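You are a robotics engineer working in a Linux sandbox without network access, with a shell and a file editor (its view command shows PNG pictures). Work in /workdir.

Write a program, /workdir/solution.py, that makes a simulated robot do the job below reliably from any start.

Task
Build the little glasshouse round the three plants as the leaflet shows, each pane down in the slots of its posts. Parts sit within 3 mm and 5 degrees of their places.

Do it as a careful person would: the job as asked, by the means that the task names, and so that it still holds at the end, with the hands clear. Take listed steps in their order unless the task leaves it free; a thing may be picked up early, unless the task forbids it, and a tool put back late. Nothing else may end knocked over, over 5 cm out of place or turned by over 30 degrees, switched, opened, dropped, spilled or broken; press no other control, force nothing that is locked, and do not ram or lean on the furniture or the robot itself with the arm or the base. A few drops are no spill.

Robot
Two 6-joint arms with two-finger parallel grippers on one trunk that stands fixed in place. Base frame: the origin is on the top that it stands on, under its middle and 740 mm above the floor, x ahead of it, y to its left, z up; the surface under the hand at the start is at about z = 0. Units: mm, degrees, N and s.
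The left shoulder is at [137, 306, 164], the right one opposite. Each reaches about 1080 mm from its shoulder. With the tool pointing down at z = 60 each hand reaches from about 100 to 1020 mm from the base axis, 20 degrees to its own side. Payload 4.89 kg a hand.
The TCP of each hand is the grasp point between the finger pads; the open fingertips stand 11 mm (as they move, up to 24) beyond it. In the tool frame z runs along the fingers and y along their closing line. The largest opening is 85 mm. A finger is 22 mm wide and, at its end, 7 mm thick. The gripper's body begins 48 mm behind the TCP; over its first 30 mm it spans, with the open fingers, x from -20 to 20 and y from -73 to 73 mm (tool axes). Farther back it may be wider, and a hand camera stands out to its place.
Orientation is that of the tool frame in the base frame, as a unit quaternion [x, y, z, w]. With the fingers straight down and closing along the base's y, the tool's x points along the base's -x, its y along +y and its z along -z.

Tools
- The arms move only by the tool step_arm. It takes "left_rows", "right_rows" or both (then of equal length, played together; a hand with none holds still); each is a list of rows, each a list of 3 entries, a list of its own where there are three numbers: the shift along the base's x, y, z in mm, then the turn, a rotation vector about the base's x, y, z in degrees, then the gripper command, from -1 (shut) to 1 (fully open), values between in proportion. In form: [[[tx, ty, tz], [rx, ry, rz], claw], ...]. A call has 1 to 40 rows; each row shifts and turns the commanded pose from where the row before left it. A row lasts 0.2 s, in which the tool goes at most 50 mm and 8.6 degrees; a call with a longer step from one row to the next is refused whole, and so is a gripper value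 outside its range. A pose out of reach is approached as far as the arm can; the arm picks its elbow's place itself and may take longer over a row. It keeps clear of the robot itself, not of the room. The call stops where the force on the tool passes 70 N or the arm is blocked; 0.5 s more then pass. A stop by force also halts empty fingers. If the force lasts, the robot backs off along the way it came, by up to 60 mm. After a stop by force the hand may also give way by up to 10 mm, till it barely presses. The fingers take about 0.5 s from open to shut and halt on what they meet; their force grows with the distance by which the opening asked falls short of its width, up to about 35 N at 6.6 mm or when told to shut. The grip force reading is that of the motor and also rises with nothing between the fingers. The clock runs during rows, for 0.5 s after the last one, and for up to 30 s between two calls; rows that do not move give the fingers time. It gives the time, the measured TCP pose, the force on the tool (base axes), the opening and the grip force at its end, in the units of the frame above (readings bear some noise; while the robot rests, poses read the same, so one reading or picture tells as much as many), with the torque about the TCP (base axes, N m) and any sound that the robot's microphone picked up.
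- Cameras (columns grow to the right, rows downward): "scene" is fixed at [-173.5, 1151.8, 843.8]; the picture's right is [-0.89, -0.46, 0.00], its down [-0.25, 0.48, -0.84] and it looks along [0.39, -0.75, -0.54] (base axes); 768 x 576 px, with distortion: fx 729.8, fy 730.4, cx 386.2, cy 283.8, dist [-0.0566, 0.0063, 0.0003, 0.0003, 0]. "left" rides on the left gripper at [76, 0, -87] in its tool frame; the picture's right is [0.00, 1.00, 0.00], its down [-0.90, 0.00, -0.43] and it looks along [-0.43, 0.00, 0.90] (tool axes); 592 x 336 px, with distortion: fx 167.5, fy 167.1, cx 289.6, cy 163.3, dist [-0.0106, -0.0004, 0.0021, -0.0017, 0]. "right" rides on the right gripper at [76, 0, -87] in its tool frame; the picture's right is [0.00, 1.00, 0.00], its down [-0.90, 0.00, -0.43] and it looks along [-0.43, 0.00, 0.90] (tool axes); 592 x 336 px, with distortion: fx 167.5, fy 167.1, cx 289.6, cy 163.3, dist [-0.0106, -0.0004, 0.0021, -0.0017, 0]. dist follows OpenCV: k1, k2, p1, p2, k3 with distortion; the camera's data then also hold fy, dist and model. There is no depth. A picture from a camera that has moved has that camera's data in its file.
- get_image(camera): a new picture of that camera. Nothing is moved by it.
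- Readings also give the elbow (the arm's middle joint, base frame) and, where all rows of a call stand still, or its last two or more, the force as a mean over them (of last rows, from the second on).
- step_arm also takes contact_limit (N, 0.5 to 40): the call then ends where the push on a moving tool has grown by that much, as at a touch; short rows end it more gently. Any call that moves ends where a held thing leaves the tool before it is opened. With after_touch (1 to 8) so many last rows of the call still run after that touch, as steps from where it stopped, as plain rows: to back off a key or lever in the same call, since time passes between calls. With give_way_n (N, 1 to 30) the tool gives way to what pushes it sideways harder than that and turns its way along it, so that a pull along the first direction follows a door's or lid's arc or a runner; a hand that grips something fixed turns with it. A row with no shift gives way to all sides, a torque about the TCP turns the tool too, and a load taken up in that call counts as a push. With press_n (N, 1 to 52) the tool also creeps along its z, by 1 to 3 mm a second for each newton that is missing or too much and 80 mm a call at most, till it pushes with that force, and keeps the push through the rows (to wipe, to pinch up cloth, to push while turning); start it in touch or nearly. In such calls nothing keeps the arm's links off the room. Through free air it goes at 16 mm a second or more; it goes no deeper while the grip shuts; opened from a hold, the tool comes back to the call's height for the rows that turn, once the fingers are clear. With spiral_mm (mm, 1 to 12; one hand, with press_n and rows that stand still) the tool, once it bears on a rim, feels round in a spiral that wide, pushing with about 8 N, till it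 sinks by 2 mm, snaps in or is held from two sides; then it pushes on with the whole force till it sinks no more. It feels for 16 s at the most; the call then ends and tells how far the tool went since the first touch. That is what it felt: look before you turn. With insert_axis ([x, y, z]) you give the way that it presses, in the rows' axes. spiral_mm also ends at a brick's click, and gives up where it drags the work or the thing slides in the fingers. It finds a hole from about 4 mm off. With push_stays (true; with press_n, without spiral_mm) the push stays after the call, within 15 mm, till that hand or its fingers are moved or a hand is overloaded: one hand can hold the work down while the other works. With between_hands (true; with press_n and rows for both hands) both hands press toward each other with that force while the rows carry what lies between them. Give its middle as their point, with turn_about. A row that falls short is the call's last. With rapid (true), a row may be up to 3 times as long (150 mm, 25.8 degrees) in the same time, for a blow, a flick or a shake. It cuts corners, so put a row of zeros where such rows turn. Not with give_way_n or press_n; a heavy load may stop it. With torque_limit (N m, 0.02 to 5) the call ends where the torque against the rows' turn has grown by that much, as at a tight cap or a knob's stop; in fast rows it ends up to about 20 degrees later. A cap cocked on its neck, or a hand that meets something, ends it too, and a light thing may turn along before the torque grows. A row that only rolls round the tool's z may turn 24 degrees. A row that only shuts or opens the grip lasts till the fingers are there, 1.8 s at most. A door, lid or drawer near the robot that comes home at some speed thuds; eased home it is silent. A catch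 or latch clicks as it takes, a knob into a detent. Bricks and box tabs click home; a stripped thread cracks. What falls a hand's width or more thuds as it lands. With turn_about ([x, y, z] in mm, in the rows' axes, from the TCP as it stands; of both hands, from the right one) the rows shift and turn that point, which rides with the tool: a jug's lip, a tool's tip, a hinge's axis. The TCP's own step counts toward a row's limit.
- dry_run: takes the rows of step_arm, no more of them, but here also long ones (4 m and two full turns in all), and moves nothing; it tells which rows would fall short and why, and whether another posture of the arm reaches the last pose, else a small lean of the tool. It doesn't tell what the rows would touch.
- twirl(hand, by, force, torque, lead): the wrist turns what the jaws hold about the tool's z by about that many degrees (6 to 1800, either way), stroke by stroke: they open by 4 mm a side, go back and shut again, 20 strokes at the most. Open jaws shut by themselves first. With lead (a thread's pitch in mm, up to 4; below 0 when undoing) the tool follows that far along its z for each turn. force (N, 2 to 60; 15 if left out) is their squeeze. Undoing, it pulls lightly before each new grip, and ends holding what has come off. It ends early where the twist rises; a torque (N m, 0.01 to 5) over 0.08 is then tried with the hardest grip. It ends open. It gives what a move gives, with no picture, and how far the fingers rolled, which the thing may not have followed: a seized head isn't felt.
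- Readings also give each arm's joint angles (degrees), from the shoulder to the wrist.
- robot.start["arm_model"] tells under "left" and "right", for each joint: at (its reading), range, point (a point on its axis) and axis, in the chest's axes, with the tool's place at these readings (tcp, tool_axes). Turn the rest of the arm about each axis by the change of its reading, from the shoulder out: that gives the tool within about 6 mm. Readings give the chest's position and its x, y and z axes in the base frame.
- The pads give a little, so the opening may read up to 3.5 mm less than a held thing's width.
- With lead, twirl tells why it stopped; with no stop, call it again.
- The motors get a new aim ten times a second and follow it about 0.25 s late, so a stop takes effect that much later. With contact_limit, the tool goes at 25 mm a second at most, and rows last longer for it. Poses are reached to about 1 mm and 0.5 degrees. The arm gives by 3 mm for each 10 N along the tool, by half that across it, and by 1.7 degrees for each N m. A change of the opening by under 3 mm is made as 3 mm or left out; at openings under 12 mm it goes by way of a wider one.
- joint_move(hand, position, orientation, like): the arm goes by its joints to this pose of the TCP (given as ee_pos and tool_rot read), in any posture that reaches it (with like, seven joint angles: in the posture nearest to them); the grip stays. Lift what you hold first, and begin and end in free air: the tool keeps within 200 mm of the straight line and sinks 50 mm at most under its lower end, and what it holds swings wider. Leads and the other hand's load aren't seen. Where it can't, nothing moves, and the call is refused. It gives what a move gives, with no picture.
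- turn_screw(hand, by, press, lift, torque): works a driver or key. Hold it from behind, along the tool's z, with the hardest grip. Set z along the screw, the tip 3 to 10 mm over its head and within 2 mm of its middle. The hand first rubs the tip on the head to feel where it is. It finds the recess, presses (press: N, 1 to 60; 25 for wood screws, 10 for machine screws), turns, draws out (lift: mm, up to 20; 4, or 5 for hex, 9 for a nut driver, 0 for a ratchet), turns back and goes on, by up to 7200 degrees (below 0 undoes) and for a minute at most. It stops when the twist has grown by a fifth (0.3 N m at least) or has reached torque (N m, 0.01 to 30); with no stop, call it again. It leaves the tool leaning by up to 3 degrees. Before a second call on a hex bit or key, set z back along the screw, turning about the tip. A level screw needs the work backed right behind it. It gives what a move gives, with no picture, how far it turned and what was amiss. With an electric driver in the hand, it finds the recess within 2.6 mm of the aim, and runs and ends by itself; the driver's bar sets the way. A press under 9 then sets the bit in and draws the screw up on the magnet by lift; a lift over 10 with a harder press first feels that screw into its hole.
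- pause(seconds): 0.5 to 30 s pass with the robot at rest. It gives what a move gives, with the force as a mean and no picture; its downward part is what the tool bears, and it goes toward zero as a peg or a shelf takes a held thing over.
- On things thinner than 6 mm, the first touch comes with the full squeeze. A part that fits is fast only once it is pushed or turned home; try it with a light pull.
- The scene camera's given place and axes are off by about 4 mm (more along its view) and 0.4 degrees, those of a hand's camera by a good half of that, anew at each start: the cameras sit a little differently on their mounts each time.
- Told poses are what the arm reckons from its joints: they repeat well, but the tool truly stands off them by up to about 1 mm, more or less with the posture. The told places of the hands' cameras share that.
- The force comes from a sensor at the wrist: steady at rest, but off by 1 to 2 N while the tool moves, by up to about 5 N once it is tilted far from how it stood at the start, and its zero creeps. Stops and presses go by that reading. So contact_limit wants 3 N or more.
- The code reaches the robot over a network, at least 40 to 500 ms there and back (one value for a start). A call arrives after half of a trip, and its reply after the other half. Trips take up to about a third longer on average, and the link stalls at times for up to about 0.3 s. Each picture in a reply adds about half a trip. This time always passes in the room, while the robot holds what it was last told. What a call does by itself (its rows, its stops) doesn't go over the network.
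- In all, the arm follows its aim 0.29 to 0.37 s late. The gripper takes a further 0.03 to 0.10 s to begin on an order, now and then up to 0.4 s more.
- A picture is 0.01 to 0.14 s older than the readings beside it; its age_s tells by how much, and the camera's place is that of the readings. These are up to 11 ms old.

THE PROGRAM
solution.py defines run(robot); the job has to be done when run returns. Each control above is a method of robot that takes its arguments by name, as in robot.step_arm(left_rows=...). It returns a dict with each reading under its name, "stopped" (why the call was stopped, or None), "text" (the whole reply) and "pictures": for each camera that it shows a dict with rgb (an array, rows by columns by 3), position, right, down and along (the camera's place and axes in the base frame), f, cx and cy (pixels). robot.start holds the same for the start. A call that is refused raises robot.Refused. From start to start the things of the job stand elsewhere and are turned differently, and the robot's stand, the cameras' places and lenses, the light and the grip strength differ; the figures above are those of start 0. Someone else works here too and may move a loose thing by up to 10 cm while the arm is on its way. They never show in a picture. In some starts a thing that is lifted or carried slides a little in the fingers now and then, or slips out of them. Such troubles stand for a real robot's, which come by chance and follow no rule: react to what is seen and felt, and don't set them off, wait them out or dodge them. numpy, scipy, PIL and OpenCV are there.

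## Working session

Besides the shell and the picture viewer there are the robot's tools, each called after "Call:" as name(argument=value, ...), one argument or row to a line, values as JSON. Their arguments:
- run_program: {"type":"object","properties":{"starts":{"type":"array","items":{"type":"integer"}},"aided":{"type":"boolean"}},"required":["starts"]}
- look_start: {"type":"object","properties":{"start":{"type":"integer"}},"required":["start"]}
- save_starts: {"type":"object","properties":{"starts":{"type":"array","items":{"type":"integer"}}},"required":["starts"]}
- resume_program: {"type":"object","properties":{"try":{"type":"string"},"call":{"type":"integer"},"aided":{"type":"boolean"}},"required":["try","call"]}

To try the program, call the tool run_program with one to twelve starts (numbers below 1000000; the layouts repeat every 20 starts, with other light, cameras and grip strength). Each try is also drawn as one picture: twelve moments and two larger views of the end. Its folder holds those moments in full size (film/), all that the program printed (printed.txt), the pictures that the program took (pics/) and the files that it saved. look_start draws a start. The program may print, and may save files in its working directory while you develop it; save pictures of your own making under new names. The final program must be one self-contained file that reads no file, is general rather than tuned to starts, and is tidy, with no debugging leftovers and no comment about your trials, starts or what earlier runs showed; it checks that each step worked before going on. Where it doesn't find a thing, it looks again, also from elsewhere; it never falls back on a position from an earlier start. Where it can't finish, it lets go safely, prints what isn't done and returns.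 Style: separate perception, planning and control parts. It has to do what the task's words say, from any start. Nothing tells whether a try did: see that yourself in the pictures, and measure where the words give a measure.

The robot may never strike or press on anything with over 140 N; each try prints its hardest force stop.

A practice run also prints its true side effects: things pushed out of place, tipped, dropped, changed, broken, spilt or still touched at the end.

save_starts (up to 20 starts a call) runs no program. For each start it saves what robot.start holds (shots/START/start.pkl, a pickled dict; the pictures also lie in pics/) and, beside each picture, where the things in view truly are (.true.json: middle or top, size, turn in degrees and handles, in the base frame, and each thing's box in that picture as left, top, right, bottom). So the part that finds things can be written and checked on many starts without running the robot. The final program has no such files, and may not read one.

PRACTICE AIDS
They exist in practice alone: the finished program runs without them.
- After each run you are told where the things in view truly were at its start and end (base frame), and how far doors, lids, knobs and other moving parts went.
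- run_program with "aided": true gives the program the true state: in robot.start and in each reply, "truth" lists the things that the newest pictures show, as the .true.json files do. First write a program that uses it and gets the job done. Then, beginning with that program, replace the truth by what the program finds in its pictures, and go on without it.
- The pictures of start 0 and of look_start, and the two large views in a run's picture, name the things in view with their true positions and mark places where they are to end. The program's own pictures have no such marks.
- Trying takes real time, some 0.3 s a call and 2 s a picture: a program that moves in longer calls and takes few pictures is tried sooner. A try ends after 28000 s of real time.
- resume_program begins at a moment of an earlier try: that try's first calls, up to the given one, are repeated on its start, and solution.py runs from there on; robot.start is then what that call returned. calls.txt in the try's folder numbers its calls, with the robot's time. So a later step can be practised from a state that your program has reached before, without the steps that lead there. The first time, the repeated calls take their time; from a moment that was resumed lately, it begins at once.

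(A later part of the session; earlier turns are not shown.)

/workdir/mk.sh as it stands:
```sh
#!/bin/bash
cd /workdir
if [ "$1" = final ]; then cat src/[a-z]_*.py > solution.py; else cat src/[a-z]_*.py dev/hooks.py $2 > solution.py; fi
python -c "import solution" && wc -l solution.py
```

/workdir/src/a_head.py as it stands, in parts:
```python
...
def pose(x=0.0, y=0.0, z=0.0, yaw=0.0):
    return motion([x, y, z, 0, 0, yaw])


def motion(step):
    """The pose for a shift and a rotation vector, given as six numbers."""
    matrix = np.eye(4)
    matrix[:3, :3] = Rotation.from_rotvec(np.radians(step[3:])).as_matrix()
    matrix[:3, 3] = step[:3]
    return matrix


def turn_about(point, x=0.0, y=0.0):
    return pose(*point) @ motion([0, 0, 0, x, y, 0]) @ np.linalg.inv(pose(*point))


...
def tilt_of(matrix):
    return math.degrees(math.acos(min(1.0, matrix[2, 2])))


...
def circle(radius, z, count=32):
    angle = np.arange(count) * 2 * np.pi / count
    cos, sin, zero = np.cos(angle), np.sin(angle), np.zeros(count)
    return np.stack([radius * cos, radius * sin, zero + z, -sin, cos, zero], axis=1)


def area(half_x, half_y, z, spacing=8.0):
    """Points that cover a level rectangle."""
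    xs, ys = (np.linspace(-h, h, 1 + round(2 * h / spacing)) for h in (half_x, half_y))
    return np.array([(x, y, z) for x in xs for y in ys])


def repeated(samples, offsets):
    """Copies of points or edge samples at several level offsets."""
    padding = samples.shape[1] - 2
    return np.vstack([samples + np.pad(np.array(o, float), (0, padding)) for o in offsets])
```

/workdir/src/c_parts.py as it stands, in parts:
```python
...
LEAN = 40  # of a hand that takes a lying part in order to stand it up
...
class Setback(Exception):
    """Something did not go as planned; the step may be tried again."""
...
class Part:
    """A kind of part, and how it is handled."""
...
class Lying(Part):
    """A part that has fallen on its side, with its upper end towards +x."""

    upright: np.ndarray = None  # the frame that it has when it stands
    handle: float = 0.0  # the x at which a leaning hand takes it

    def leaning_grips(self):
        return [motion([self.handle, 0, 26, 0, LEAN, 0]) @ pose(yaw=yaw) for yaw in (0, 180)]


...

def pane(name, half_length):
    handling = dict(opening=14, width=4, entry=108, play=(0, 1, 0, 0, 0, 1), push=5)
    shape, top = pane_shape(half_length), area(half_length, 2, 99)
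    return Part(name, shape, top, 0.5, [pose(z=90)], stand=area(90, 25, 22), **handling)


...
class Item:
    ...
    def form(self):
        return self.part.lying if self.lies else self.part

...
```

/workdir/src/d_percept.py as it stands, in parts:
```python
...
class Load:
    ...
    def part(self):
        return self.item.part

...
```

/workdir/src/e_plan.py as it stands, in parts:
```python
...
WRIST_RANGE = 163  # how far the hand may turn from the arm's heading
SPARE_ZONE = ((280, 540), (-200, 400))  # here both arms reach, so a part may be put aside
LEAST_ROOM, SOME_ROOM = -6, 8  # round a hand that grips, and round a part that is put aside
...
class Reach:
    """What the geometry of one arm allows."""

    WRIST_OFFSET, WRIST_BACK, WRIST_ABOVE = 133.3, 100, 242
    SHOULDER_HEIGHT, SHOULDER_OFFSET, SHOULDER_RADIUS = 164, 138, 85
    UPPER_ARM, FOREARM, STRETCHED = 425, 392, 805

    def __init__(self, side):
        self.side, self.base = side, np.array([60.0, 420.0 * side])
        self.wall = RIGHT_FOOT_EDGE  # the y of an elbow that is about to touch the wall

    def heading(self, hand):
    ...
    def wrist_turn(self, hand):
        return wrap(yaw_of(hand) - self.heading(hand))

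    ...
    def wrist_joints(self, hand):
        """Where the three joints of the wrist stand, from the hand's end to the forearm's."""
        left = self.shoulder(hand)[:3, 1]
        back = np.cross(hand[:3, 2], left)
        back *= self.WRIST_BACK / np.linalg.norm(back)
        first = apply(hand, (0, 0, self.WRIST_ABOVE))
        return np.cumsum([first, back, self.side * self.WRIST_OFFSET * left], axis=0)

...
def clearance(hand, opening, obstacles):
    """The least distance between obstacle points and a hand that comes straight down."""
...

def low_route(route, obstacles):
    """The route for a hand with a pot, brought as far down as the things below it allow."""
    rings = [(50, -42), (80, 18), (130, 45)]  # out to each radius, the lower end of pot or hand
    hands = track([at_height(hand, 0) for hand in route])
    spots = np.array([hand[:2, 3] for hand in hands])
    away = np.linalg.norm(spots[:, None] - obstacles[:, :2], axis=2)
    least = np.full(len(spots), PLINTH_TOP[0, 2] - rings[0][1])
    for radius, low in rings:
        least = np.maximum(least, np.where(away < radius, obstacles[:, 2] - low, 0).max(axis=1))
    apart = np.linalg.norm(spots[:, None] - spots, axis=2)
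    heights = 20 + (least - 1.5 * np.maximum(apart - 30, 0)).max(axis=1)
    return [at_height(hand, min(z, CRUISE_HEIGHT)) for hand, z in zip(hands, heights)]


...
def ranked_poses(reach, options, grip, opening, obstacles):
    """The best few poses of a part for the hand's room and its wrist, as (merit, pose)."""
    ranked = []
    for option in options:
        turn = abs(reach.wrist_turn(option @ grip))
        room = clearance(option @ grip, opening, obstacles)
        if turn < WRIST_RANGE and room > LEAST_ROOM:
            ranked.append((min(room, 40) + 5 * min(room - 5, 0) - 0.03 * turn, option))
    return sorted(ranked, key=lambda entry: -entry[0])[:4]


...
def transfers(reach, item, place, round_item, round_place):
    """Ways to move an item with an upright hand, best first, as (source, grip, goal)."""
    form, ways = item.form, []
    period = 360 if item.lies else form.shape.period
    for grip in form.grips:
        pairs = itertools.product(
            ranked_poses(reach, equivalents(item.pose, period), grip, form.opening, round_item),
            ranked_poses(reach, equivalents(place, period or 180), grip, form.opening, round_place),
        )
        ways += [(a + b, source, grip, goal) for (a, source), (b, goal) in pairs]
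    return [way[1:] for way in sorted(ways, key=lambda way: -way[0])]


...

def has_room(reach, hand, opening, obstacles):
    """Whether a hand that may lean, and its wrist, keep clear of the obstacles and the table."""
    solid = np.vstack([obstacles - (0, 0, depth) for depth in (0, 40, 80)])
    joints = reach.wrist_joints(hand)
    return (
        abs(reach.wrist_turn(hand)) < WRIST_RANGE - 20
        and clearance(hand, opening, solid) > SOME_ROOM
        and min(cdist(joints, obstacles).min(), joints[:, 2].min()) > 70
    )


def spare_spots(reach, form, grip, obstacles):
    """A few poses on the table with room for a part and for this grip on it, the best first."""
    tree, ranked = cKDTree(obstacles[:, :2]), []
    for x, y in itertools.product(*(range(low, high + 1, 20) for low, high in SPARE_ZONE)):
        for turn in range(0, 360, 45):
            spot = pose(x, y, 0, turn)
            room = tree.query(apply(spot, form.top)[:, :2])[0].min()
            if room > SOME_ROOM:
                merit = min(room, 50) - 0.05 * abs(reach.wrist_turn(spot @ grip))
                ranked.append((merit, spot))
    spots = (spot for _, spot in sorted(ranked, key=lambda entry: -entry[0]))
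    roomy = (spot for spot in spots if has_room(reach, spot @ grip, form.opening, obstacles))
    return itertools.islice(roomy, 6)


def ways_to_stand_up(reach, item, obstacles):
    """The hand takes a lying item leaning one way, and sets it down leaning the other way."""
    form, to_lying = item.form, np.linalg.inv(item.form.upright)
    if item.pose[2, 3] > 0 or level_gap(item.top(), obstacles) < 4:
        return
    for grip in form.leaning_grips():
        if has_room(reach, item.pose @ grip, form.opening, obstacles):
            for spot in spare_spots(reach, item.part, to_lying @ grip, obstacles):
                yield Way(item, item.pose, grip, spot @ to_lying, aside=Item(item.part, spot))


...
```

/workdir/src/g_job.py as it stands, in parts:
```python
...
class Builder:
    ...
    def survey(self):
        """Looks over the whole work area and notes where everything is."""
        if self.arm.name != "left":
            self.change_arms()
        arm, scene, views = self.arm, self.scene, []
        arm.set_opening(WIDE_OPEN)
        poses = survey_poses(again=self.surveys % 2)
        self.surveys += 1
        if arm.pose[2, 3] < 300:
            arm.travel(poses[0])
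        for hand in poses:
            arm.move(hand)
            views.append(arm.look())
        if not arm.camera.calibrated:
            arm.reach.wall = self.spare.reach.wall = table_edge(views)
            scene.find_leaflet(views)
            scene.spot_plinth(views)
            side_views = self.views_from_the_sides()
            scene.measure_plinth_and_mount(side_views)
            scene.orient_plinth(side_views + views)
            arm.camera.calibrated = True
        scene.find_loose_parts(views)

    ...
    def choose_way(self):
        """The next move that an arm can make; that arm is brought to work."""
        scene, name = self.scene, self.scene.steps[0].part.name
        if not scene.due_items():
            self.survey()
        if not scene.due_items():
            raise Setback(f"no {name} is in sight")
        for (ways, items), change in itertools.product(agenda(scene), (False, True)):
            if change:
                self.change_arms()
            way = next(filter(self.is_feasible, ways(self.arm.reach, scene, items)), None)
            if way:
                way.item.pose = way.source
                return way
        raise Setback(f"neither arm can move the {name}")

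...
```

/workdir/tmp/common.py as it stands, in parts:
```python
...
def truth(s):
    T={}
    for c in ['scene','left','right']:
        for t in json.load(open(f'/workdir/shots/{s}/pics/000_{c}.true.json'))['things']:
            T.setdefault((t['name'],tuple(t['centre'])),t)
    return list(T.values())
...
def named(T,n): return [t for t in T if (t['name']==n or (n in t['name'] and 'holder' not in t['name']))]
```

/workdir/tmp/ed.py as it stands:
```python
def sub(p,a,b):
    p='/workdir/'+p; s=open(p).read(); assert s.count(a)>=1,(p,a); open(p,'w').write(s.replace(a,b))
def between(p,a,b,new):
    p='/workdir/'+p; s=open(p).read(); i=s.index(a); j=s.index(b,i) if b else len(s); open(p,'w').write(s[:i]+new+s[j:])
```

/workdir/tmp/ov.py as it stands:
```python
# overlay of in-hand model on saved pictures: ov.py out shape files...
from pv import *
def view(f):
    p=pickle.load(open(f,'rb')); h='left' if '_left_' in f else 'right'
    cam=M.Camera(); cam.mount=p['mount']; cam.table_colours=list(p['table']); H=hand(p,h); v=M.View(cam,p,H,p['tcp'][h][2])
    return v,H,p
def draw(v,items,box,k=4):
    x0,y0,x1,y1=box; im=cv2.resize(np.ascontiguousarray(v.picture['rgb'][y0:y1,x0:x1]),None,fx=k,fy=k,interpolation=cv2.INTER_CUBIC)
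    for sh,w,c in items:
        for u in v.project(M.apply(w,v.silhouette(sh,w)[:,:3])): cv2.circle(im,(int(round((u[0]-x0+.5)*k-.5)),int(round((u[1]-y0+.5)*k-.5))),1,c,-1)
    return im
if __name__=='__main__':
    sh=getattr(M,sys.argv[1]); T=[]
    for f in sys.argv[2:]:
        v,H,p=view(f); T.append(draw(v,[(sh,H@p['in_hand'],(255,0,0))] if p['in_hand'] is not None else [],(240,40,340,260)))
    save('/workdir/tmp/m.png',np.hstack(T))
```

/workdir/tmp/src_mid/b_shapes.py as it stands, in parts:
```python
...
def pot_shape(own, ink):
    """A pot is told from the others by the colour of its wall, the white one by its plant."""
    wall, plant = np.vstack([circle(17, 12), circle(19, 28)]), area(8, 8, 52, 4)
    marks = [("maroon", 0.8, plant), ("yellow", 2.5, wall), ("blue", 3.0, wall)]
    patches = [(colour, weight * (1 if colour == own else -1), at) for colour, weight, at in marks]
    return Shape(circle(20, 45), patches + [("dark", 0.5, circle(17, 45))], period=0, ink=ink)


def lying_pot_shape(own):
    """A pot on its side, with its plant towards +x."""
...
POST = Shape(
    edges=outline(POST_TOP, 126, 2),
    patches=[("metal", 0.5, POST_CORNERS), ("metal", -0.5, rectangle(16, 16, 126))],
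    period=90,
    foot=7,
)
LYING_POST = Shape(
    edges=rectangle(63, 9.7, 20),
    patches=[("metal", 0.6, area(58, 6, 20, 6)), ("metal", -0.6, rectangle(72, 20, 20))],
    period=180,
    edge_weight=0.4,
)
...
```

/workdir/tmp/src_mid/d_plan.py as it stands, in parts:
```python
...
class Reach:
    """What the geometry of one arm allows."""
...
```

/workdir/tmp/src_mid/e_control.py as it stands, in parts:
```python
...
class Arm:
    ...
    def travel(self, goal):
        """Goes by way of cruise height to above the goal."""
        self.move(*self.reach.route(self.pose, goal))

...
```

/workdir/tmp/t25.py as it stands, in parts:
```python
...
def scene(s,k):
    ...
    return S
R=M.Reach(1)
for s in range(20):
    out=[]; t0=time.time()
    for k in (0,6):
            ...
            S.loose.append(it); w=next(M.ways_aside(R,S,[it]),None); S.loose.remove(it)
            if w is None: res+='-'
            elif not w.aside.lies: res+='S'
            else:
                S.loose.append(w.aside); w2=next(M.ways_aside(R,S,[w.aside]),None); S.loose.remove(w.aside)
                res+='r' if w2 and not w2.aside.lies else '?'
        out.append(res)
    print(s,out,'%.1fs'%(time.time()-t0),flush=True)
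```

```bash
cd /workdir/tmp && python - <<'E'
from ed import *
sub('src/g_job.py',"        if arm.pose[2, 3] < 300:\n            arm.travel(poses[0])\n","        if self.surveys > 1:\n            arm.travel(poses[0])\n")
sub('src/g_job.py',"        raise Setback(f\"neither arm can move the {name}\")","        scene.loose = []\n        raise Setback(f\"neither arm can move the {name}\")")
between('src/c_parts.py','    handle: float = 0.0','def pane(','''    righting_grips: list = None  # by which it can be stood up


def both_ways(*hands):
    """The grips with the camera on either side."""
    return [hand @ pose(yaw=yaw) for hand in hands for yaw in (0, 180)]


def leaning(x):
    """A hand that takes a lying part at this x and leans out over the nearer end."""
    return motion([x, 0, 26, 0, math.copysign(LEAN, x), 0])


def pot(name, colour, mark, ink):
    handling = dict(opening=62, width=43, entry=18, play=(0, 0.5, 0, 0, 0, 0), closing=39, push=7)
    rolled = [turn_about((0, 0, 21), x=roll) @ pose(15, 0, 37) for roll in (-25, 25)]
    lying = Lying(
        name=name,
        shape=lying_pot_shape(colour),
        top=repeated(area(30, 20, 42), [(8, 0)]),
        least_score=1.9,
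        grips=both_ways(pose(15, 0, 25), *rolled),
        upright=motion([-22, 0, 16, 0, 82, 0]),
        righting_grips=both_ways(leaning(16)),
        **handling,
    )
    shape = pot_shape(mark, ink)
    return Part(name, shape, area(20, 20, 65), 1.1, [pose(z=42)], lying=lying, **handling)


def post(name):
    handling = dict(opening=40, width=20, entry=18, play=(0, 0.7, 5, 0, 0, 0.5))
    lying = Lying(
        name=name,
        shape=LYING_POST,
        top=area(63, 10, 20),
        least_score=0.65,
        grips=both_ways(*(pose(x, 0, 25) for x in (0, -40, 40)), leaning(-50), leaning(50)),
        upright=motion([-63, 0, 10, 0, 90, 0]),
        righting_grips=both_ways(leaning(45)),
        **handling,
    )
    top, holder = area(10, 10, 126), area(25, 25, 22)
    return Part(name, POST, top, 0.7, [pose(z=101)], stand=holder, lying=lying, **handling)


''')
sub('src/e_plan.py','form.leaning_grips()','form.righting_grips')
sub('src/e_plan.py','SPARE_ZONE = ((280, 540)','SPARE_ZONE = ((280, 520)')
between('src/e_plan.py','def has_room','def spare_spots','')
sub('src/e_plan.py','''def low_route(''','''def room_for(reach, hand, opening, obstacles):
    """How much room a hand has, and its wrist; none if that cannot turn so far."""
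    if abs(reach.wrist_turn(hand)) > WRIST_RANGE - tilt_of(hand) / 2:
        return -math.inf
    solid = np.vstack([obstacles - (0, 0, depth) for depth in (0, 40, 80)])
    round_wrist = cdist(reach.wrist_joints(hand), obstacles).min() - reach.WRIST_RADIUS
    return min(clearance(hand, opening, solid), round_wrist)


def low_route(''')
sub('src/e_plan.py','WRIST_OFFSET, WRIST_BACK, WRIST_ABOVE = 133.3, 100, 242','WRIST_OFFSET, WRIST_BACK, WRIST_ABOVE, WRIST_RADIUS = 133.3, 100, 242, 65')
between('src/e_plan.py','        turn = abs(reach.wrist_turn(option @ grip))','    return sorted(ranked','''        hand = option @ grip
        room = room_for(reach, hand, opening, obstacles)
        if room > LEAST_ROOM:
            strain = 0.03 * abs(reach.wrist_turn(hand)) + tilt_of(hand)
            ranked.append((min(room, 40) + 5 * min(room - 5, 0) - strain, option))
''')
sub('src/e_plan.py','''    roomy = (spot for spot in spots if has_room(reach, spot @ grip, form.opening, obstacles))
''','''    roomy = (at for at in spots if room_for(reach, at @ grip, form.opening, obstacles) > SOME_ROOM)
''')
sub('src/e_plan.py','if has_room(reach, item.pose @ grip, form.opening, obstacles):','if room_for(reach, item.pose @ grip, form.opening, obstacles) > SOME_ROOM:')
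sub('src/e_plan.py','"""Ways to move an item with an upright hand, best first','"""Ways to move an item without tipping it over, best first')
sub('tmp/t25.py',"for s in range(20):\n","for s in [s for s in range(20) if len(named(truth(s),'corner post'))==4 and len(named(truth(s),'small'))==3]:\n")
E
timeout 560 python t25.py
```

```text
[3.69482223e-13 1.53477231e-12 0.00000000e+00]
0 ['--rrrSrr', 'Srrrr-Sr'] 4.4s
1 ['rrSSrSSr', 'rr-r-rrr'] 3.6s
2 ['rSrSSSSS', 'rrrr-rr-'] 3.5s
3 ['rrrrrSrr', 'rrrrrrrr'] 3.9s
4 ['rrrrrrr-', 'SrSrrrrr'] 4.3s
5 ['SrrSrrSr', '--rr-rrr'] 4.6s
7 ['-rr-rrrr', 'rrrSrrrr'] 4.1s
8 ['rr-rr--r', 'rrrrrrSr'] 4.3s
9 ['rrrrrr--', '-rrr-rSr'] 4.5s
10 ['--rr-rr-', 'rrSrrrrr'] 4.6s
11 ['rSrrrrr-', 'rrrrrrrr'] 4.0s
12 ['rrrSr--r', 'rrrr-rS-'] 4.4s
13 ['rrr--r-r', 'rrr-rrrr'] 4.3s
14 ['rrrr-rr-', 'rr-Srrrr'] 5.1s
15 ['rrrrrrrr', 'r--rrrrr'] 5.3s
16 ['rrrrr-rr', '-r--rrrr'] 4.8s
17 ['r-rrrr-r', 'Srrrrrrr'] 4.3s
18 ['rrrrrrrr', 'rr--rrrr'] 4.7s
19 ['rrrrrrrr', 'r--Srrrr'] 4.3s
```

```bash
cd /workdir/tmp && python - <<'E'
s=open('t25.py').read()
s=s.replace("if w is None: res+='-'","""if w is None:
                res+='-'; im=np.full((260,260,3),255,np.uint8); c=it.pose[:2,3]
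                for P,col in ((O,None),(it.top(),(255,0,0))):
                    for p in P:
                        g=int(200-min(p[2],130)*1.5); cv2.circle(im,(int(130-(p[1]-c[1])*.8),int(130-(p[0]-c[0])*.8)),2,col or (g,g,g),-1)
                cv2.putText(im,'%d %d'%(s,max(M.room_for(R,it.pose@g,it.part.opening,O) for g in it.form.grips)),(2,14),0,.5,(0,0,255),1); im[0]=0; im[:,0]=0; TT.append(im)""").replace("R=M.Reach(1)","R=M.Reach(1); TT=[]").replace("range(20) if len","range(13) if len").replace("print(s,out","0 and print(s,out")
s+="\nTT=TT[:20]\nwhile len(TT)%5: TT.append(TT[0]*0)\nsave('m.png',np.vstack([np.hstack(TT[i:i+5]) for i in range(0,len(TT),5)]))\n"
open('t26.py','w').write(s)
E
python t26.py
```

```text
[3.69482223e-13 1.53477231e-12 0.00000000e+00]
```

View /workdir/tmp/m.png

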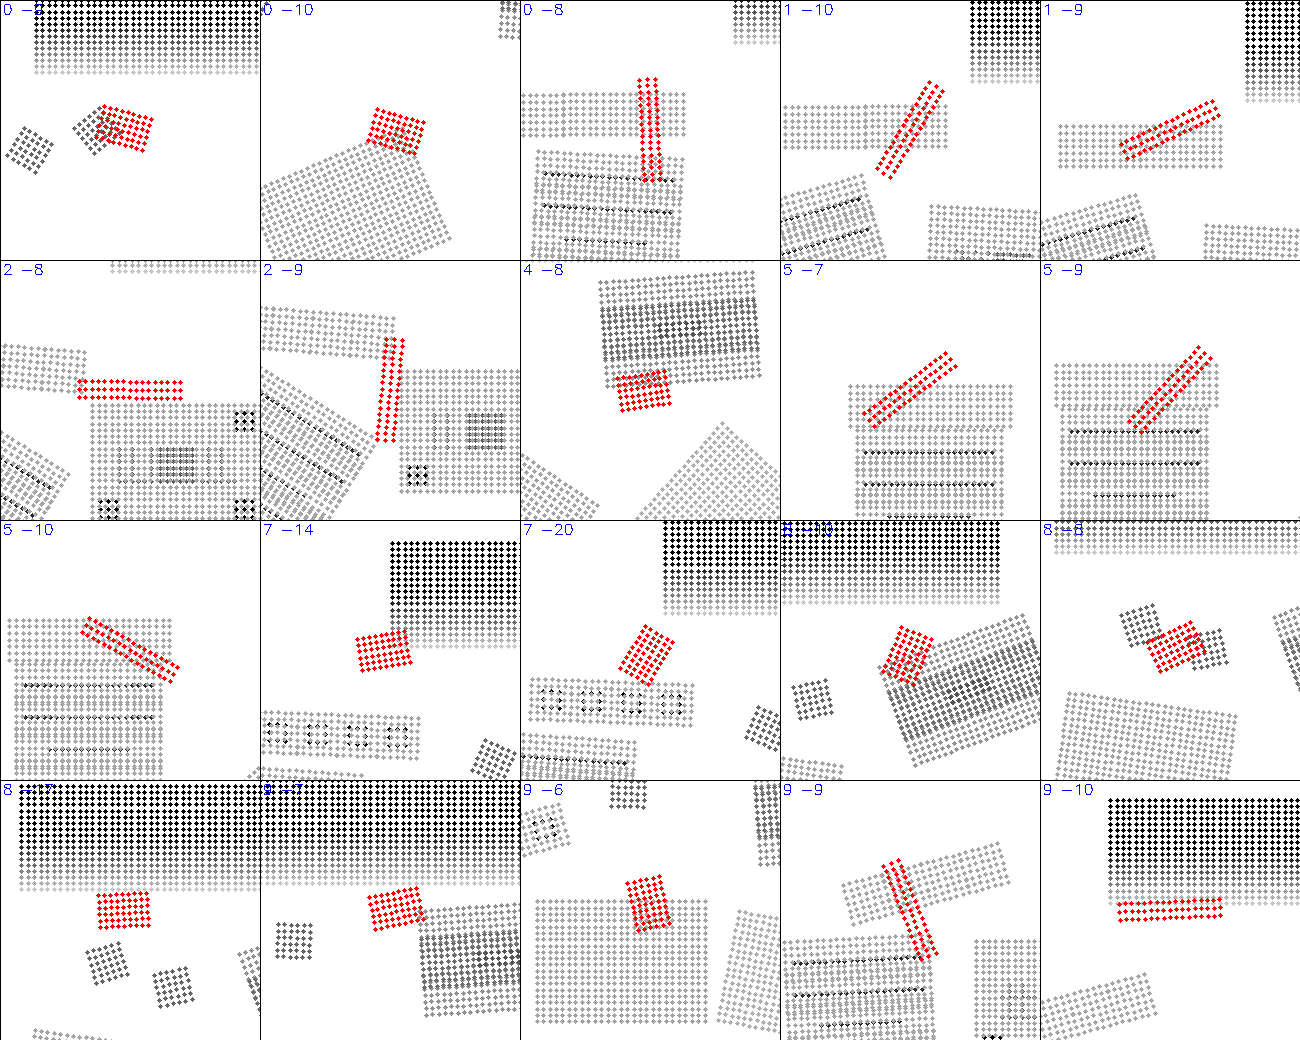

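```bash
cd /workdir && ./mk.sh dev dev/topple.py
```

```text
1712 solution.py
```

Call:
run_program(
  starts=[102,105,114,116,109,112,113,119],
  aided=true,
)

```text
start 102: the program ran to its end; ended at 821 s after 492 calls; force stops 0; side effects: none; picture: runs/024_start102/film.png
truly, at the start (base frame, mm): slate plinth middle [347.0, 50.0, 12.0], turned -90.0 degrees; small spiky haworthia middle [470.0, -18.0, 33.0], turned 131.0 degrees; small red-tipped echeveria middle [530.0, 419.0, 29.0], turned -133.0 degrees; corner post middle [477.0, 342.0, 70.0], turned -95.0 degrees; corner post middle [473.0, 292.0, 70.0], turned -95.0 degrees; corner post middle [469.0, 242.0, 70.0], turned -95.0 degrees; corner post middle [465.0, 192.0, 70.0], turned -95.0 degrees; long pane middle [362.0, 275.0, 56.0], turned -122.0 degrees; long pane middle [328.0, 296.0, 56.0], turned -122.0 degrees; short pane middle [294.0, 317.0, 56.0], turned -122.0 degrees; short pane middle [261.0, 338.0, 56.0], turned -122.0 degrees; eaves frame middle [173.0, -186.0, 8.0], turned 147.0 degrees; gabled roof middle [476.0, -309.0, 39.0], turned -83.0 degrees; glasshouse leaflet middle [664.0, 61.0, 133.0], turned -91.0 degrees; corner post holder middle [471.0, 267.0, 11.0], turned -95.0 degrees; potted ball-shaped echeveria middle [717.0, 475.0, 42.0], turned -88.0 degrees
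truly, at the end (base frame, mm): slate plinth middle [347.0, 50.0, 12.0], turned -90.0 degrees; small maroon houseleek middle [348.0, 101.0, 37.0], turned -118.0 degrees; small spiky haworthia middle [347.0, 50.0, 39.0], turned 41.0 degrees; small red-tipped echeveria middle [348.0, -2.0, 35.0], turned 171.0 degrees; corner post middle [402.0, 135.0, 69.0], turned 90.0 degrees; corner post middle [292.0, -35.0, 69.0], turned 180.0 degrees; corner post middle [402.0, -35.0, 69.0], turned 0.0 degrees; corner post middle [292.0, 135.0, 69.0], turned -90.0 degrees; long pane middle [362.0, 275.0, 56.0], turned -122.0 degrees; long pane middle [328.0, 296.0, 56.0], turned -122.0 degrees; short pane middle [294.0, 317.0, 56.0], turned -122.0 degrees; short pane middle [261.0, 338.0, 56.0], turned -122.0 degrees; eaves frame middle [173.0, -186.0, 8.0], turned 147.0 degrees; gabled roof middle [476.0, -309.0, 39.0], turned -83.0 degrees; glasshouse leaflet middle [664.0, 61.0, 133.0], turned -91.0 degrees; corner post holder middle [472.0, 267.0, 11.0], turned -95.0 degrees
Setback: injected drop.
Setback: the blue pot lies on its side.
Setback: injected drop.
Setback: a part has slipped out of the fingers.
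Setback: a part has slipped out of the fingers.
Setback: a part has slipped out of the fingers.
The glasshouse is built.

start 105: the program ran to its end; ended at 592 s after 375 calls; force stops 0; side effects: none; picture: runs/024_start105/film.png
truly, at the start (base frame, mm): slate plinth middle [235.0, 95.0, 12.0], turned 42.0 degrees; small maroon houseleek middle [501.0, 99.0, 31.0], turned -2.0 degrees; small spiky haworthia middle [461.0, 204.0, 33.0], turned -82.0 degrees; small red-tipped echeveria middle [610.0, 271.0, 29.0], turned 8.0 degrees; corner post middle [497.0, 425.0, 70.0], turned -90.0 degrees; corner post middle [497.0, 375.0, 70.0], turned -90.0 degrees; corner post middle [497.0, 325.0, 70.0], turned -90.0 degrees; corner post middle [497.0, 275.0, 70.0], turned -90.0 degrees; long pane middle [442.0, 352.0, 56.0], turned -90.0 degrees; long pane middle [402.0, 352.0, 56.0], turned -90.0 degrees; short pane middle [362.0, 352.0, 56.0], turned -90.0 degrees; short pane middle [322.0, 352.0, 56.0], turned -90.0 degrees; eaves frame middle [184.0, -183.0, 8.0], turned 155.0 degrees; gabled roof middle [502.0, -157.0, 39.0], turned -91.0 degrees; glasshouse leaflet middle [685.0, 19.0, 133.0], turned -90.0 degrees; corner post holder middle [497.0, 350.0, 11.0], turned -90.0 degrees
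truly, at the end (base frame, mm): slate plinth middle [235.0, 95.0, 12.0], turned 42.0 degrees; small maroon houseleek middle [196.0, 60.0, 37.0], turned -49.0 degrees; small spiky haworthia middle [234.0, 94.0, 39.0], turned -129.0 degrees; small red-tipped echeveria middle [273.0, 130.0, 35.0], turned -50.0 degrees; corner post middle [208.0, -3.0, 69.0], turned 132.0 degrees; corner post middle [335.0, 111.0, 69.0], turned -138.0 degrees; corner post middle [261.0, 194.0, 69.0], turned 42.0 degrees; corner post middle [135.0, 79.0, 69.0], turned -47.0 degrees; long pane middle [442.0, 352.0, 56.0], turned -90.0 degrees; long pane middle [402.0, 352.0, 56.0], turned -90.0 degrees; short pane middle [362.0, 352.0, 56.0], turned -90.0 degrees; short pane middle [322.0, 352.0, 56.0], turned -90.0 degrees; eaves frame middle [184.0, -183.0, 8.0], turned 155.0 degrees; gabled roof middle [502.0, -157.0, 39.0], turned -91.0 degrees; pane holder middle [380.0, 352.0, 11.0], turned -90.0 degrees; corner post holder middle [497.0, 350.0, 11.0], turned -89.0 degrees
Setback: the blue pot has moved.
Setback: injected drop.
Setback: the blue pot lies on its side.
Setback: injected drop.
The glasshouse is built.

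start 114: the program ran to its end; ended at 669 s after 316 calls; force stops 0; side effects: none; picture: runs/024_start114/film.png
truly, at the start (base frame, mm): slate plinth middle [320.0, 113.0, 12.0], turned 85.0 degrees; small maroon houseleek middle [533.0, 15.0, 31.0], turned -3.0 degrees; small spiky haworthia middle [486.0, 195.0, 33.0], turned -118.0 degrees; small red-tipped echeveria middle [497.0, 111.0, 29.0], turned 68.0 degrees; corner post middle [519.0, 472.0, 70.0], turned -103.0 degrees; corner post middle [508.0, 423.0, 70.0], turned -103.0 degrees; corner post middle [497.0, 375.0, 70.0], turned -103.0 degrees; corner post middle [485.0, 326.0, 70.0], turned -103.0 degrees; long pane middle [339.0, 408.0, 56.0], turned -63.0 degrees; long pane middle [303.0, 389.0, 56.0], turned -63.0 degrees; short pane middle [268.0, 371.0, 56.0], turned -63.0 degrees; short pane middle [232.0, 353.0, 56.0], turned -63.0 degrees; eaves frame middle [245.0, -172.0, 8.0], turned -154.0 degrees; gabled roof middle [459.0, -139.0, 39.0], turned -92.0 degrees; corner post holder middle [502.0, 399.0, 11.0], turned -103.0 degrees; pane holder middle [284.0, 379.0, 11.0], turned -63.0 degrees
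truly, at the end (base frame, mm): slate plinth middle [320.0, 113.0, 12.0], turned 85.0 degrees; small maroon houseleek middle [539.0, 21.0, 21.0], turned 130.0 degrees; small spiky haworthia middle [486.0, 195.0, 33.0], turned -118.0 degrees; small red-tipped echeveria middle [497.0, 111.0, 29.0], turned 68.0 degrees; corner post middle [519.0, 472.0, 70.0], turned -103.0 degrees; corner post middle [508.0, 423.0, 70.0], turned -103.0 degrees; corner post middle [497.0, 375.0, 70.0], turned -103.0 degrees; corner post middle [485.0, 326.0, 70.0], turned -103.0 degrees; long pane middle [339.0, 408.0, 56.0], turned -63.0 degrees; long pane middle [303.0, 389.0, 56.0], turned -63.0 degrees; short pane middle [268.0, 371.0, 56.0], turned -63.0 degrees; short pane middle [232.0, 353.0, 56.0], turned -63.0 degrees; eaves frame middle [245.0, -172.0, 8.0], turned -154.0 degrees; gabled roof middle [459.0, -139.0, 39.0], turned -92.0 degrees; pane holder middle [284.0, 379.0, 11.0], turned -63.0 degrees; glasshouse leaflet middle [686.0, 20.0, 133.0], turned -90.0 degrees
Setback: injected drop.
Setback: neither arm can move the white pot.
Setback: neither arm can move the white pot.
Setback: neither arm can move the white pot.
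Setback: neither arm can move the white pot.
Setback: neither arm can move the white pot.
Setback: neither arm can move the white pot.
Setback: neither arm can move the white pot.
Setback: neither arm can move the white pot.
Setback: neither arm can move the white pot.
Setback: neither arm can move the white pot.
Setback: neither arm can move the white pot.
Stopped, because there were too many setbacks.
Not done: white pot, yellow pot, blue pot, corner post, corner post, corner post, corner post, long pane, long pane, short pane, short pane, eaves frame, roof.

start 116: the program ran to its end; ended at 1146 s after 586 calls; force stops 0; side effects: none; picture: runs/024_start116/film.png
truly, at the start (base frame, mm): slate plinth middle [193.0, 52.0, 12.0], turned 80.0 degrees; small maroon houseleek middle [406.0, 153.0, 31.0], turned -65.0 degrees; small spiky haworthia middle [399.0, 28.0, 33.0], turned -163.0 degrees; small red-tipped echeveria middle [576.0, 271.0, 29.0], turned -52.0 degrees; corner post middle [385.0, 377.0, 70.0], turned -87.0 degrees; corner post middle [388.0, 327.0, 70.0], turned -87.0 degrees; corner post middle [391.0, 277.0, 70.0], turned -87.0 degrees; corner post middle [393.0, 227.0, 70.0], turned -87.0 degrees; long pane middle [319.0, 315.0, 56.0], turned -93.0 degrees; long pane middle [279.0, 317.0, 56.0], turned -93.0 degrees; short pane middle [239.0, 318.0, 56.0], turned -93.0 degrees; short pane middle [199.0, 320.0, 56.0], turned -93.0 degrees; eaves frame middle [195.0, -234.0, 8.0], turned 60.0 degrees; gabled roof middle [447.0, -186.0, 39.0], turned -94.0 degrees; glasshouse leaflet middle [636.0, -30.0, 133.0], turned -90.0 degrees; corner post holder middle [389.0, 302.0, 11.0], turned -87.0 degrees
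truly, at the end (base frame, mm): slate plinth middle [193.0, 52.0, 12.0], turned 80.0 degrees; small maroon houseleek middle [183.0, 0.0, 37.0], turned 95.0 degrees; small spiky haworthia middle [193.0, 52.0, 39.0], turned 157.0 degrees; small red-tipped echeveria middle [202.0, 102.0, 35.0], turned -83.0 degrees; corner post middle [246.0, 182.0, 10.0], turned -85.0 degrees; corner post middle [124.0, -22.0, 69.0], turned 170.0 degrees; corner post middle [232.0, -42.0, 69.0], turned -10.0 degrees; corner post middle [154.0, 145.0, 69.0], turned -100.0 degrees; long pane middle [319.0, 315.0, 56.0], turned -93.0 degrees; long pane middle [279.0, 317.0, 56.0], turned -93.0 degrees; short pane middle [239.0, 318.0, 56.0], turned -93.0 degrees; short pane middle [199.0, 320.0, 56.0], turned -93.0 degrees; eaves frame middle [195.0, -234.0, 8.0], turned 60.0 degrees; gabled roof middle [447.0, -186.0, 39.0], turned -94.0 degrees; pane holder middle [257.0, 317.0, 11.0], turned -93.0 degrees; corner post holder middle [390.0, 302.0, 11.0], turned -87.0 degrees
Setback: injected drop.
Setback: the yellow pot lies on its side.
Setback: injected drop.
Setback: neither arm can move the corner post.
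Setback: neither arm can move the corner post.
Setback: neither arm can move the corner post.
Setback: neither arm can move the corner post.
Setback: neither arm can move the corner post.
Setback: neither arm can move the corner post.
Setback: neither arm can move the corner post.
Setback: neither arm can move the corner post.
Setback: neither arm can move the corner post.
Setback: neither arm can move the corner post.
Setback: neither arm can move the corner post.
Stopped, because there were too many setbacks.
Not done: corner post, long pane, long pane, short pane, short pane, eaves frame, roof.

start 109: the program ran to its end; ended at 534 s after 343 calls; force stops 0; side effects: none; picture: runs/024_start109/film.png
truly, at the start (base frame, mm): slate plinth middle [252.0, -41.0, 12.0], turned -90.0 degrees; small maroon houseleek middle [429.0, -118.0, 31.0], turned 23.0 degrees; small spiky haworthia middle [466.0, -50.0, 33.0], turned 178.0 degrees; small red-tipped echeveria middle [495.0, 243.0, 29.0], turned 102.0 degrees; corner post middle [379.0, 200.0, 70.0], turned -75.0 degrees; corner post middle [392.0, 151.0, 70.0], turned -75.0 degrees; corner post middle [405.0, 103.0, 70.0], turned -75.0 degrees; corner post middle [418.0, 55.0, 70.0], turned -75.0 degrees; long pane middle [305.0, 213.0, 56.0], turned -87.0 degrees; long pane middle [265.0, 211.0, 56.0], turned -87.0 degrees; short pane middle [226.0, 209.0, 56.0], turned -87.0 degrees; short pane middle [186.0, 207.0, 56.0], turned -87.0 degrees; eaves frame middle [228.0, -273.0, 8.0], turned 79.0 degrees; gabled roof middle [445.0, -306.0, 39.0], turned -86.0 degrees; glasshouse leaflet middle [636.0, -130.0, 133.0], turned -90.0 degrees; potted ball-shaped echeveria middle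 [667.0, 375.0, 42.0], turned -88.0 degrees
truly, at the end (base frame, mm): slate plinth middle [252.0, -41.0, 12.0], turned -90.0 degrees; small maroon houseleek middle [252.0, 12.0, 37.0], turned -157.0 degrees; small spiky haworthia middle [252.0, -40.0, 39.0], turned -69.0 degrees; small red-tipped echeveria middle [252.0, -93.0, 35.0], turned 132.0 degrees; corner post middle [198.0, 44.0, 69.0], turned -90.0 degrees; corner post middle [197.0, -125.0, 69.0], turned 0.0 degrees; corner post middle [308.0, -126.0, 69.0], turned 0.0 degrees; corner post middle [308.0, 44.0, 69.0], turned 0.0 degrees; long pane middle [305.0, 213.0, 56.0], turned -87.0 degrees; long pane middle [265.0, 211.0, 56.0], turned -87.0 degrees; short pane middle [226.0, 209.0, 56.0], turned -87.0 degrees; short pane middle [186.0, 207.0, 56.0], turned -87.0 degrees; eaves frame middle [228.0, -273.0, 8.0], turned 79.0 degrees; gabled roof middle [445.0, -306.0, 39.0], turned -86.0 degrees; corner post holder middle [400.0, 126.0, 11.0], turned -75.0 degrees; pane holder middle [243.0, 210.0, 11.0], turned -87.0 degrees
Setback: injected drop.
Setback: the yellow pot lies on its side.
Setback: injected drop.
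The glasshouse is built.

start 112: the program ran to its end; ended at 700 s after 406 calls; force stops 0; side effects: none; picture: runs/024_start112/film.png
truly, at the start (base frame, mm): slate plinth middle [280.0, -1.0, 12.0], turned 172.0 degrees; small maroon houseleek middle [545.0, -112.0, 31.0], turned -7.0 degrees; small spiky haworthia middle [455.0, 56.0, 33.0], turned 112.0 degrees; small red-tipped echeveria middle [540.0, -2.0, 29.0], turned 8.0 degrees; corner post middle [422.0, 314.0, 70.0], turned -71.0 degrees; corner post middle [438.0, 267.0, 70.0], turned -71.0 degrees; corner post middle [455.0, 220.0, 70.0], turned -71.0 degrees; corner post middle [471.0, 172.0, 70.0], turned -71.0 degrees; long pane middle [304.0, 215.0, 56.0], turned -82.0 degrees; long pane middle [265.0, 210.0, 56.0], turned -82.0 degrees; short pane middle [225.0, 205.0, 56.0], turned -82.0 degrees; short pane middle [185.0, 199.0, 56.0], turned -82.0 degrees; eaves frame middle [127.0, -233.0, 8.0], turned -174.0 degrees; gabled roof middle [478.0, -310.0, 39.0], turned -94.0 degrees; potted ball-shaped echeveria middle [717.0, 425.0, 42.0], turned -88.0 degrees; potted yellow-green haworthia middle [732.0, 330.0, 39.0], turned -81.0 degrees
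truly, at the end (base frame, mm): slate plinth middle [280.0, -1.0, 12.0], turned 172.0 degrees; small maroon houseleek middle [331.0, -10.0, 37.0], turned 171.0 degrees; small spiky haworthia middle [279.0, -1.0, 39.0], turned 123.0 degrees; small red-tipped echeveria middle [228.0, 6.0, 35.0], turned 1.0 degrees; corner post middle [203.0, 66.0, 69.0], turned 172.0 degrees; corner post middle [356.0, -68.0, 69.0], turned -98.0 degrees; corner post middle [188.0, -43.0, 69.0], turned -98.0 degrees; corner post middle [372.0, 41.0, 69.0], turned 171.0 degrees; long pane middle [304.0, 215.0, 56.0], turned -82.0 degrees; long pane middle [265.0, 210.0, 56.0], turned -82.0 degrees; short pane middle [225.0, 205.0, 56.0], turned -82.0 degrees; short pane middle [185.0, 199.0, 56.0], turned -82.0 degrees; eaves frame middle [127.0, -233.0, 8.0], turned -174.0 degrees; gabled roof middle [478.0, -310.0, 39.0], turned -94.0 degrees; pane holder middle [243.0, 207.0, 11.0], turned -82.0 degrees; corner post holder middle [447.0, 243.0, 11.0], turned -71.0 degrees
Setback: injected drop.
Setback: the white pot has moved.
Setback: injected drop.
The glasshouse is built.

start 113: the program ran to its end; ended at 313 s after 210 calls; force stops 2, the hardest at 105 N; side effects: none; picture: runs/024_start113/film.png
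truly, at the start (base frame, mm): slate plinth middle [352.0, 7.0, 12.0], turned 79.0 degrees; small maroon houseleek middle [533.0, -73.0, 31.0], turned 73.0 degrees; small red-tipped echeveria middle [528.0, 7.0, 29.0], turned -107.0 degrees; corner post middle [492.0, 235.0, 70.0], turned -89.0 degrees; corner post middle [494.0, 185.0, 70.0], turned -89.0 degrees; corner post middle [495.0, 135.0, 70.0], turned -89.0 degrees; corner post middle [496.0, 85.0, 70.0], turned -89.0 degrees; long pane middle [435.0, 267.0, 56.0], turned -89.0 degrees; long pane middle [395.0, 267.0, 56.0], turned -89.0 degrees; short pane middle [355.0, 266.0, 56.0], turned -89.0 degrees; short pane middle [315.0, 266.0, 56.0], turned -89.0 degrees; eaves frame middle [260.0, -277.0, 8.0], turned 150.0 degrees; gabled roof middle [494.0, -256.0, 39.0], turned -86.0 degrees; glasshouse leaflet middle [686.0, -80.0, 133.0], turned -90.0 degrees; potted yellow-green haworthia middle [732.0, 330.0, 39.0], turned -81.0 degrees; potted ball-shaped echeveria middle [717.0, 425.0, 42.0], turned -88.0 degrees
truly, at the end (base frame, mm): slate plinth middle [352.0, 7.0, 12.0], turned 79.0 degrees; small maroon houseleek middle [341.0, -44.0, 37.0], turned 62.0 degrees; small spiky haworthia middle [256.0, 282.0, 21.0], turned -51.0 degrees; small red-tipped echeveria middle [528.0, 7.0, 29.0], turned -107.0 degrees; corner post middle [492.0, 235.0, 70.0], turned -89.0 degrees; corner post middle [494.0, 185.0, 70.0], turned -89.0 degrees; corner post middle [495.0, 135.0, 70.0], turned -89.0 degrees; corner post middle [496.0, 85.0, 70.0], turned -89.0 degrees; long pane middle [435.0, 267.0, 56.0], turned -89.0 degrees; long pane middle [395.0, 267.0, 56.0], turned -89.0 degrees; short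 pane middle [355.0, 266.0, 56.0], turned -89.0 degrees; short pane middle [315.0, 266.0, 56.0], turned -89.0 degrees; eaves frame middle [260.0, -277.0, 8.0], turned 150.0 degrees; gabled roof middle [494.0, -256.0, 39.0], turned -86.0 degrees; pane holder middle [373.0, 267.0, 11.0], turned -89.0 degrees; corner post holder middle [494.0, 160.0, 11.0], turned -89.0 degrees
Setback: injected drop.
Setback: the yellow pot lies on its side.
Setback: the right arm was stopped in row 40 (right hand): the force on the tool passed its limit at 78 N (the readings are from after the stop); the commanded pose is now the measured one.
Setback: the yellow pot has moved.
Setback: the right arm was stopped in row 40 (right hand): the force on the tool passed its limit at 105 N (the readings are from after the stop); the commanded pose is now the measured one.
Stopped, because something is in the arm's way.
Not done: yellow pot, blue pot, corner post, corner post, corner post, corner post, long pane, long pane, short pane, short pane, eaves frame, roof.

start 119: the program ran to its end; ended at 366 s after 225 calls; force stops 0; side effects: case plant1 is still touched; picture: runs/024_start119/film.png
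truly, at the start (base frame, mm): slate plinth middle [320.0, -44.0, 12.0], turned -92.0 degrees; small maroon houseleek middle [499.0, -104.0, 31.0], turned 141.0 degrees; small red-tipped echeveria middle [454.0, 15.0, 29.0], turned 169.0 degrees; corner post middle [555.0, 286.0, 70.0], turned -84.0 degrees; corner post middle [560.0, 236.0, 70.0], turned -84.0 degrees; corner post middle [566.0, 187.0, 70.0], turned -84.0 degrees; corner post middle [572.0, 137.0, 70.0], turned -84.0 degrees; long pane middle [428.0, 181.0, 56.0], turned -94.0 degrees; long pane middle [388.0, 184.0, 56.0], turned -94.0 degrees; short pane middle [348.0, 187.0, 56.0], turned -94.0 degrees; short pane middle [308.0, 190.0, 56.0], turned -94.0 degrees; eaves frame middle [234.0, -337.0, 8.0], turned 126.0 degrees; gabled roof middle [480.0, -310.0, 39.0], turned -94.0 degrees; corner post holder middle [563.0, 211.0, 11.0], turned -84.0 degrees; pane holder middle [366.0, 186.0, 11.0], turned -94.0 degrees; potted yellow-green haworthia middle [732.0, 280.0, 39.0], turned -81.0 degrees
truly, at the end (base frame, mm): slate plinth middle [320.0, -44.0, 12.0], turned -92.0 degrees; small maroon houseleek middle [321.0, 7.0, 37.0], turned -40.0 degrees; small spiky haworthia middle [198.0, 179.0, 33.0], turned -151.0 degrees; small red-tipped echeveria middle [454.0, 15.0, 29.0], turned 169.0 degrees; corner post middle [555.0, 286.0, 70.0], turned -84.0 degrees; corner post middle [560.0, 236.0, 70.0], turned -84.0 degrees; corner post middle [566.0, 187.0, 70.0], turned -84.0 degrees; corner post middle [572.0, 137.0, 70.0], turned -84.0 degrees; long pane middle [428.0, 181.0, 56.0], turned -94.0 degrees; long pane middle [388.0, 184.0, 56.0], turned -94.0 degrees; short pane middle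 [348.0, 187.0, 56.0], turned -94.0 degrees; short pane middle [308.0, 190.0, 56.0], turned -94.0 degrees; eaves frame middle [234.0, -337.0, 8.0], turned 126.0 degrees; gabled roof middle [480.0, -310.0, 39.0], turned -94.0 degrees; pane holder middle [366.0, 186.0, 11.0], turned -94.0 degrees; corner post holder middle [563.0, 211.0, 11.0], turned -84.0 degrees
Setback: injected drop.
Setback: the yellow pot lies on its side.
Setback: the fingers did not close on the yellow pot.
Setback: the yellow pot is not lying there.
Setback: the yellow pot lies on its side.
Setback: the yellow pot has moved.
Setback: the yellow pot is not lying there.
Setback: the yellow pot lies on its side.
Setback: the fingers did not close on the yellow pot.
Setback: the yellow pot is not lying there.
Setback: the yellow pot lies on its side.
Setback: the fingers did not close on the yellow pot.
Stopped, because there were too many setbacks.
Not done: yellow pot, blue pot, corner post, corner post, corner post, corner post, long pane, long pane, short pane, short pane, eaves frame, roof.
```

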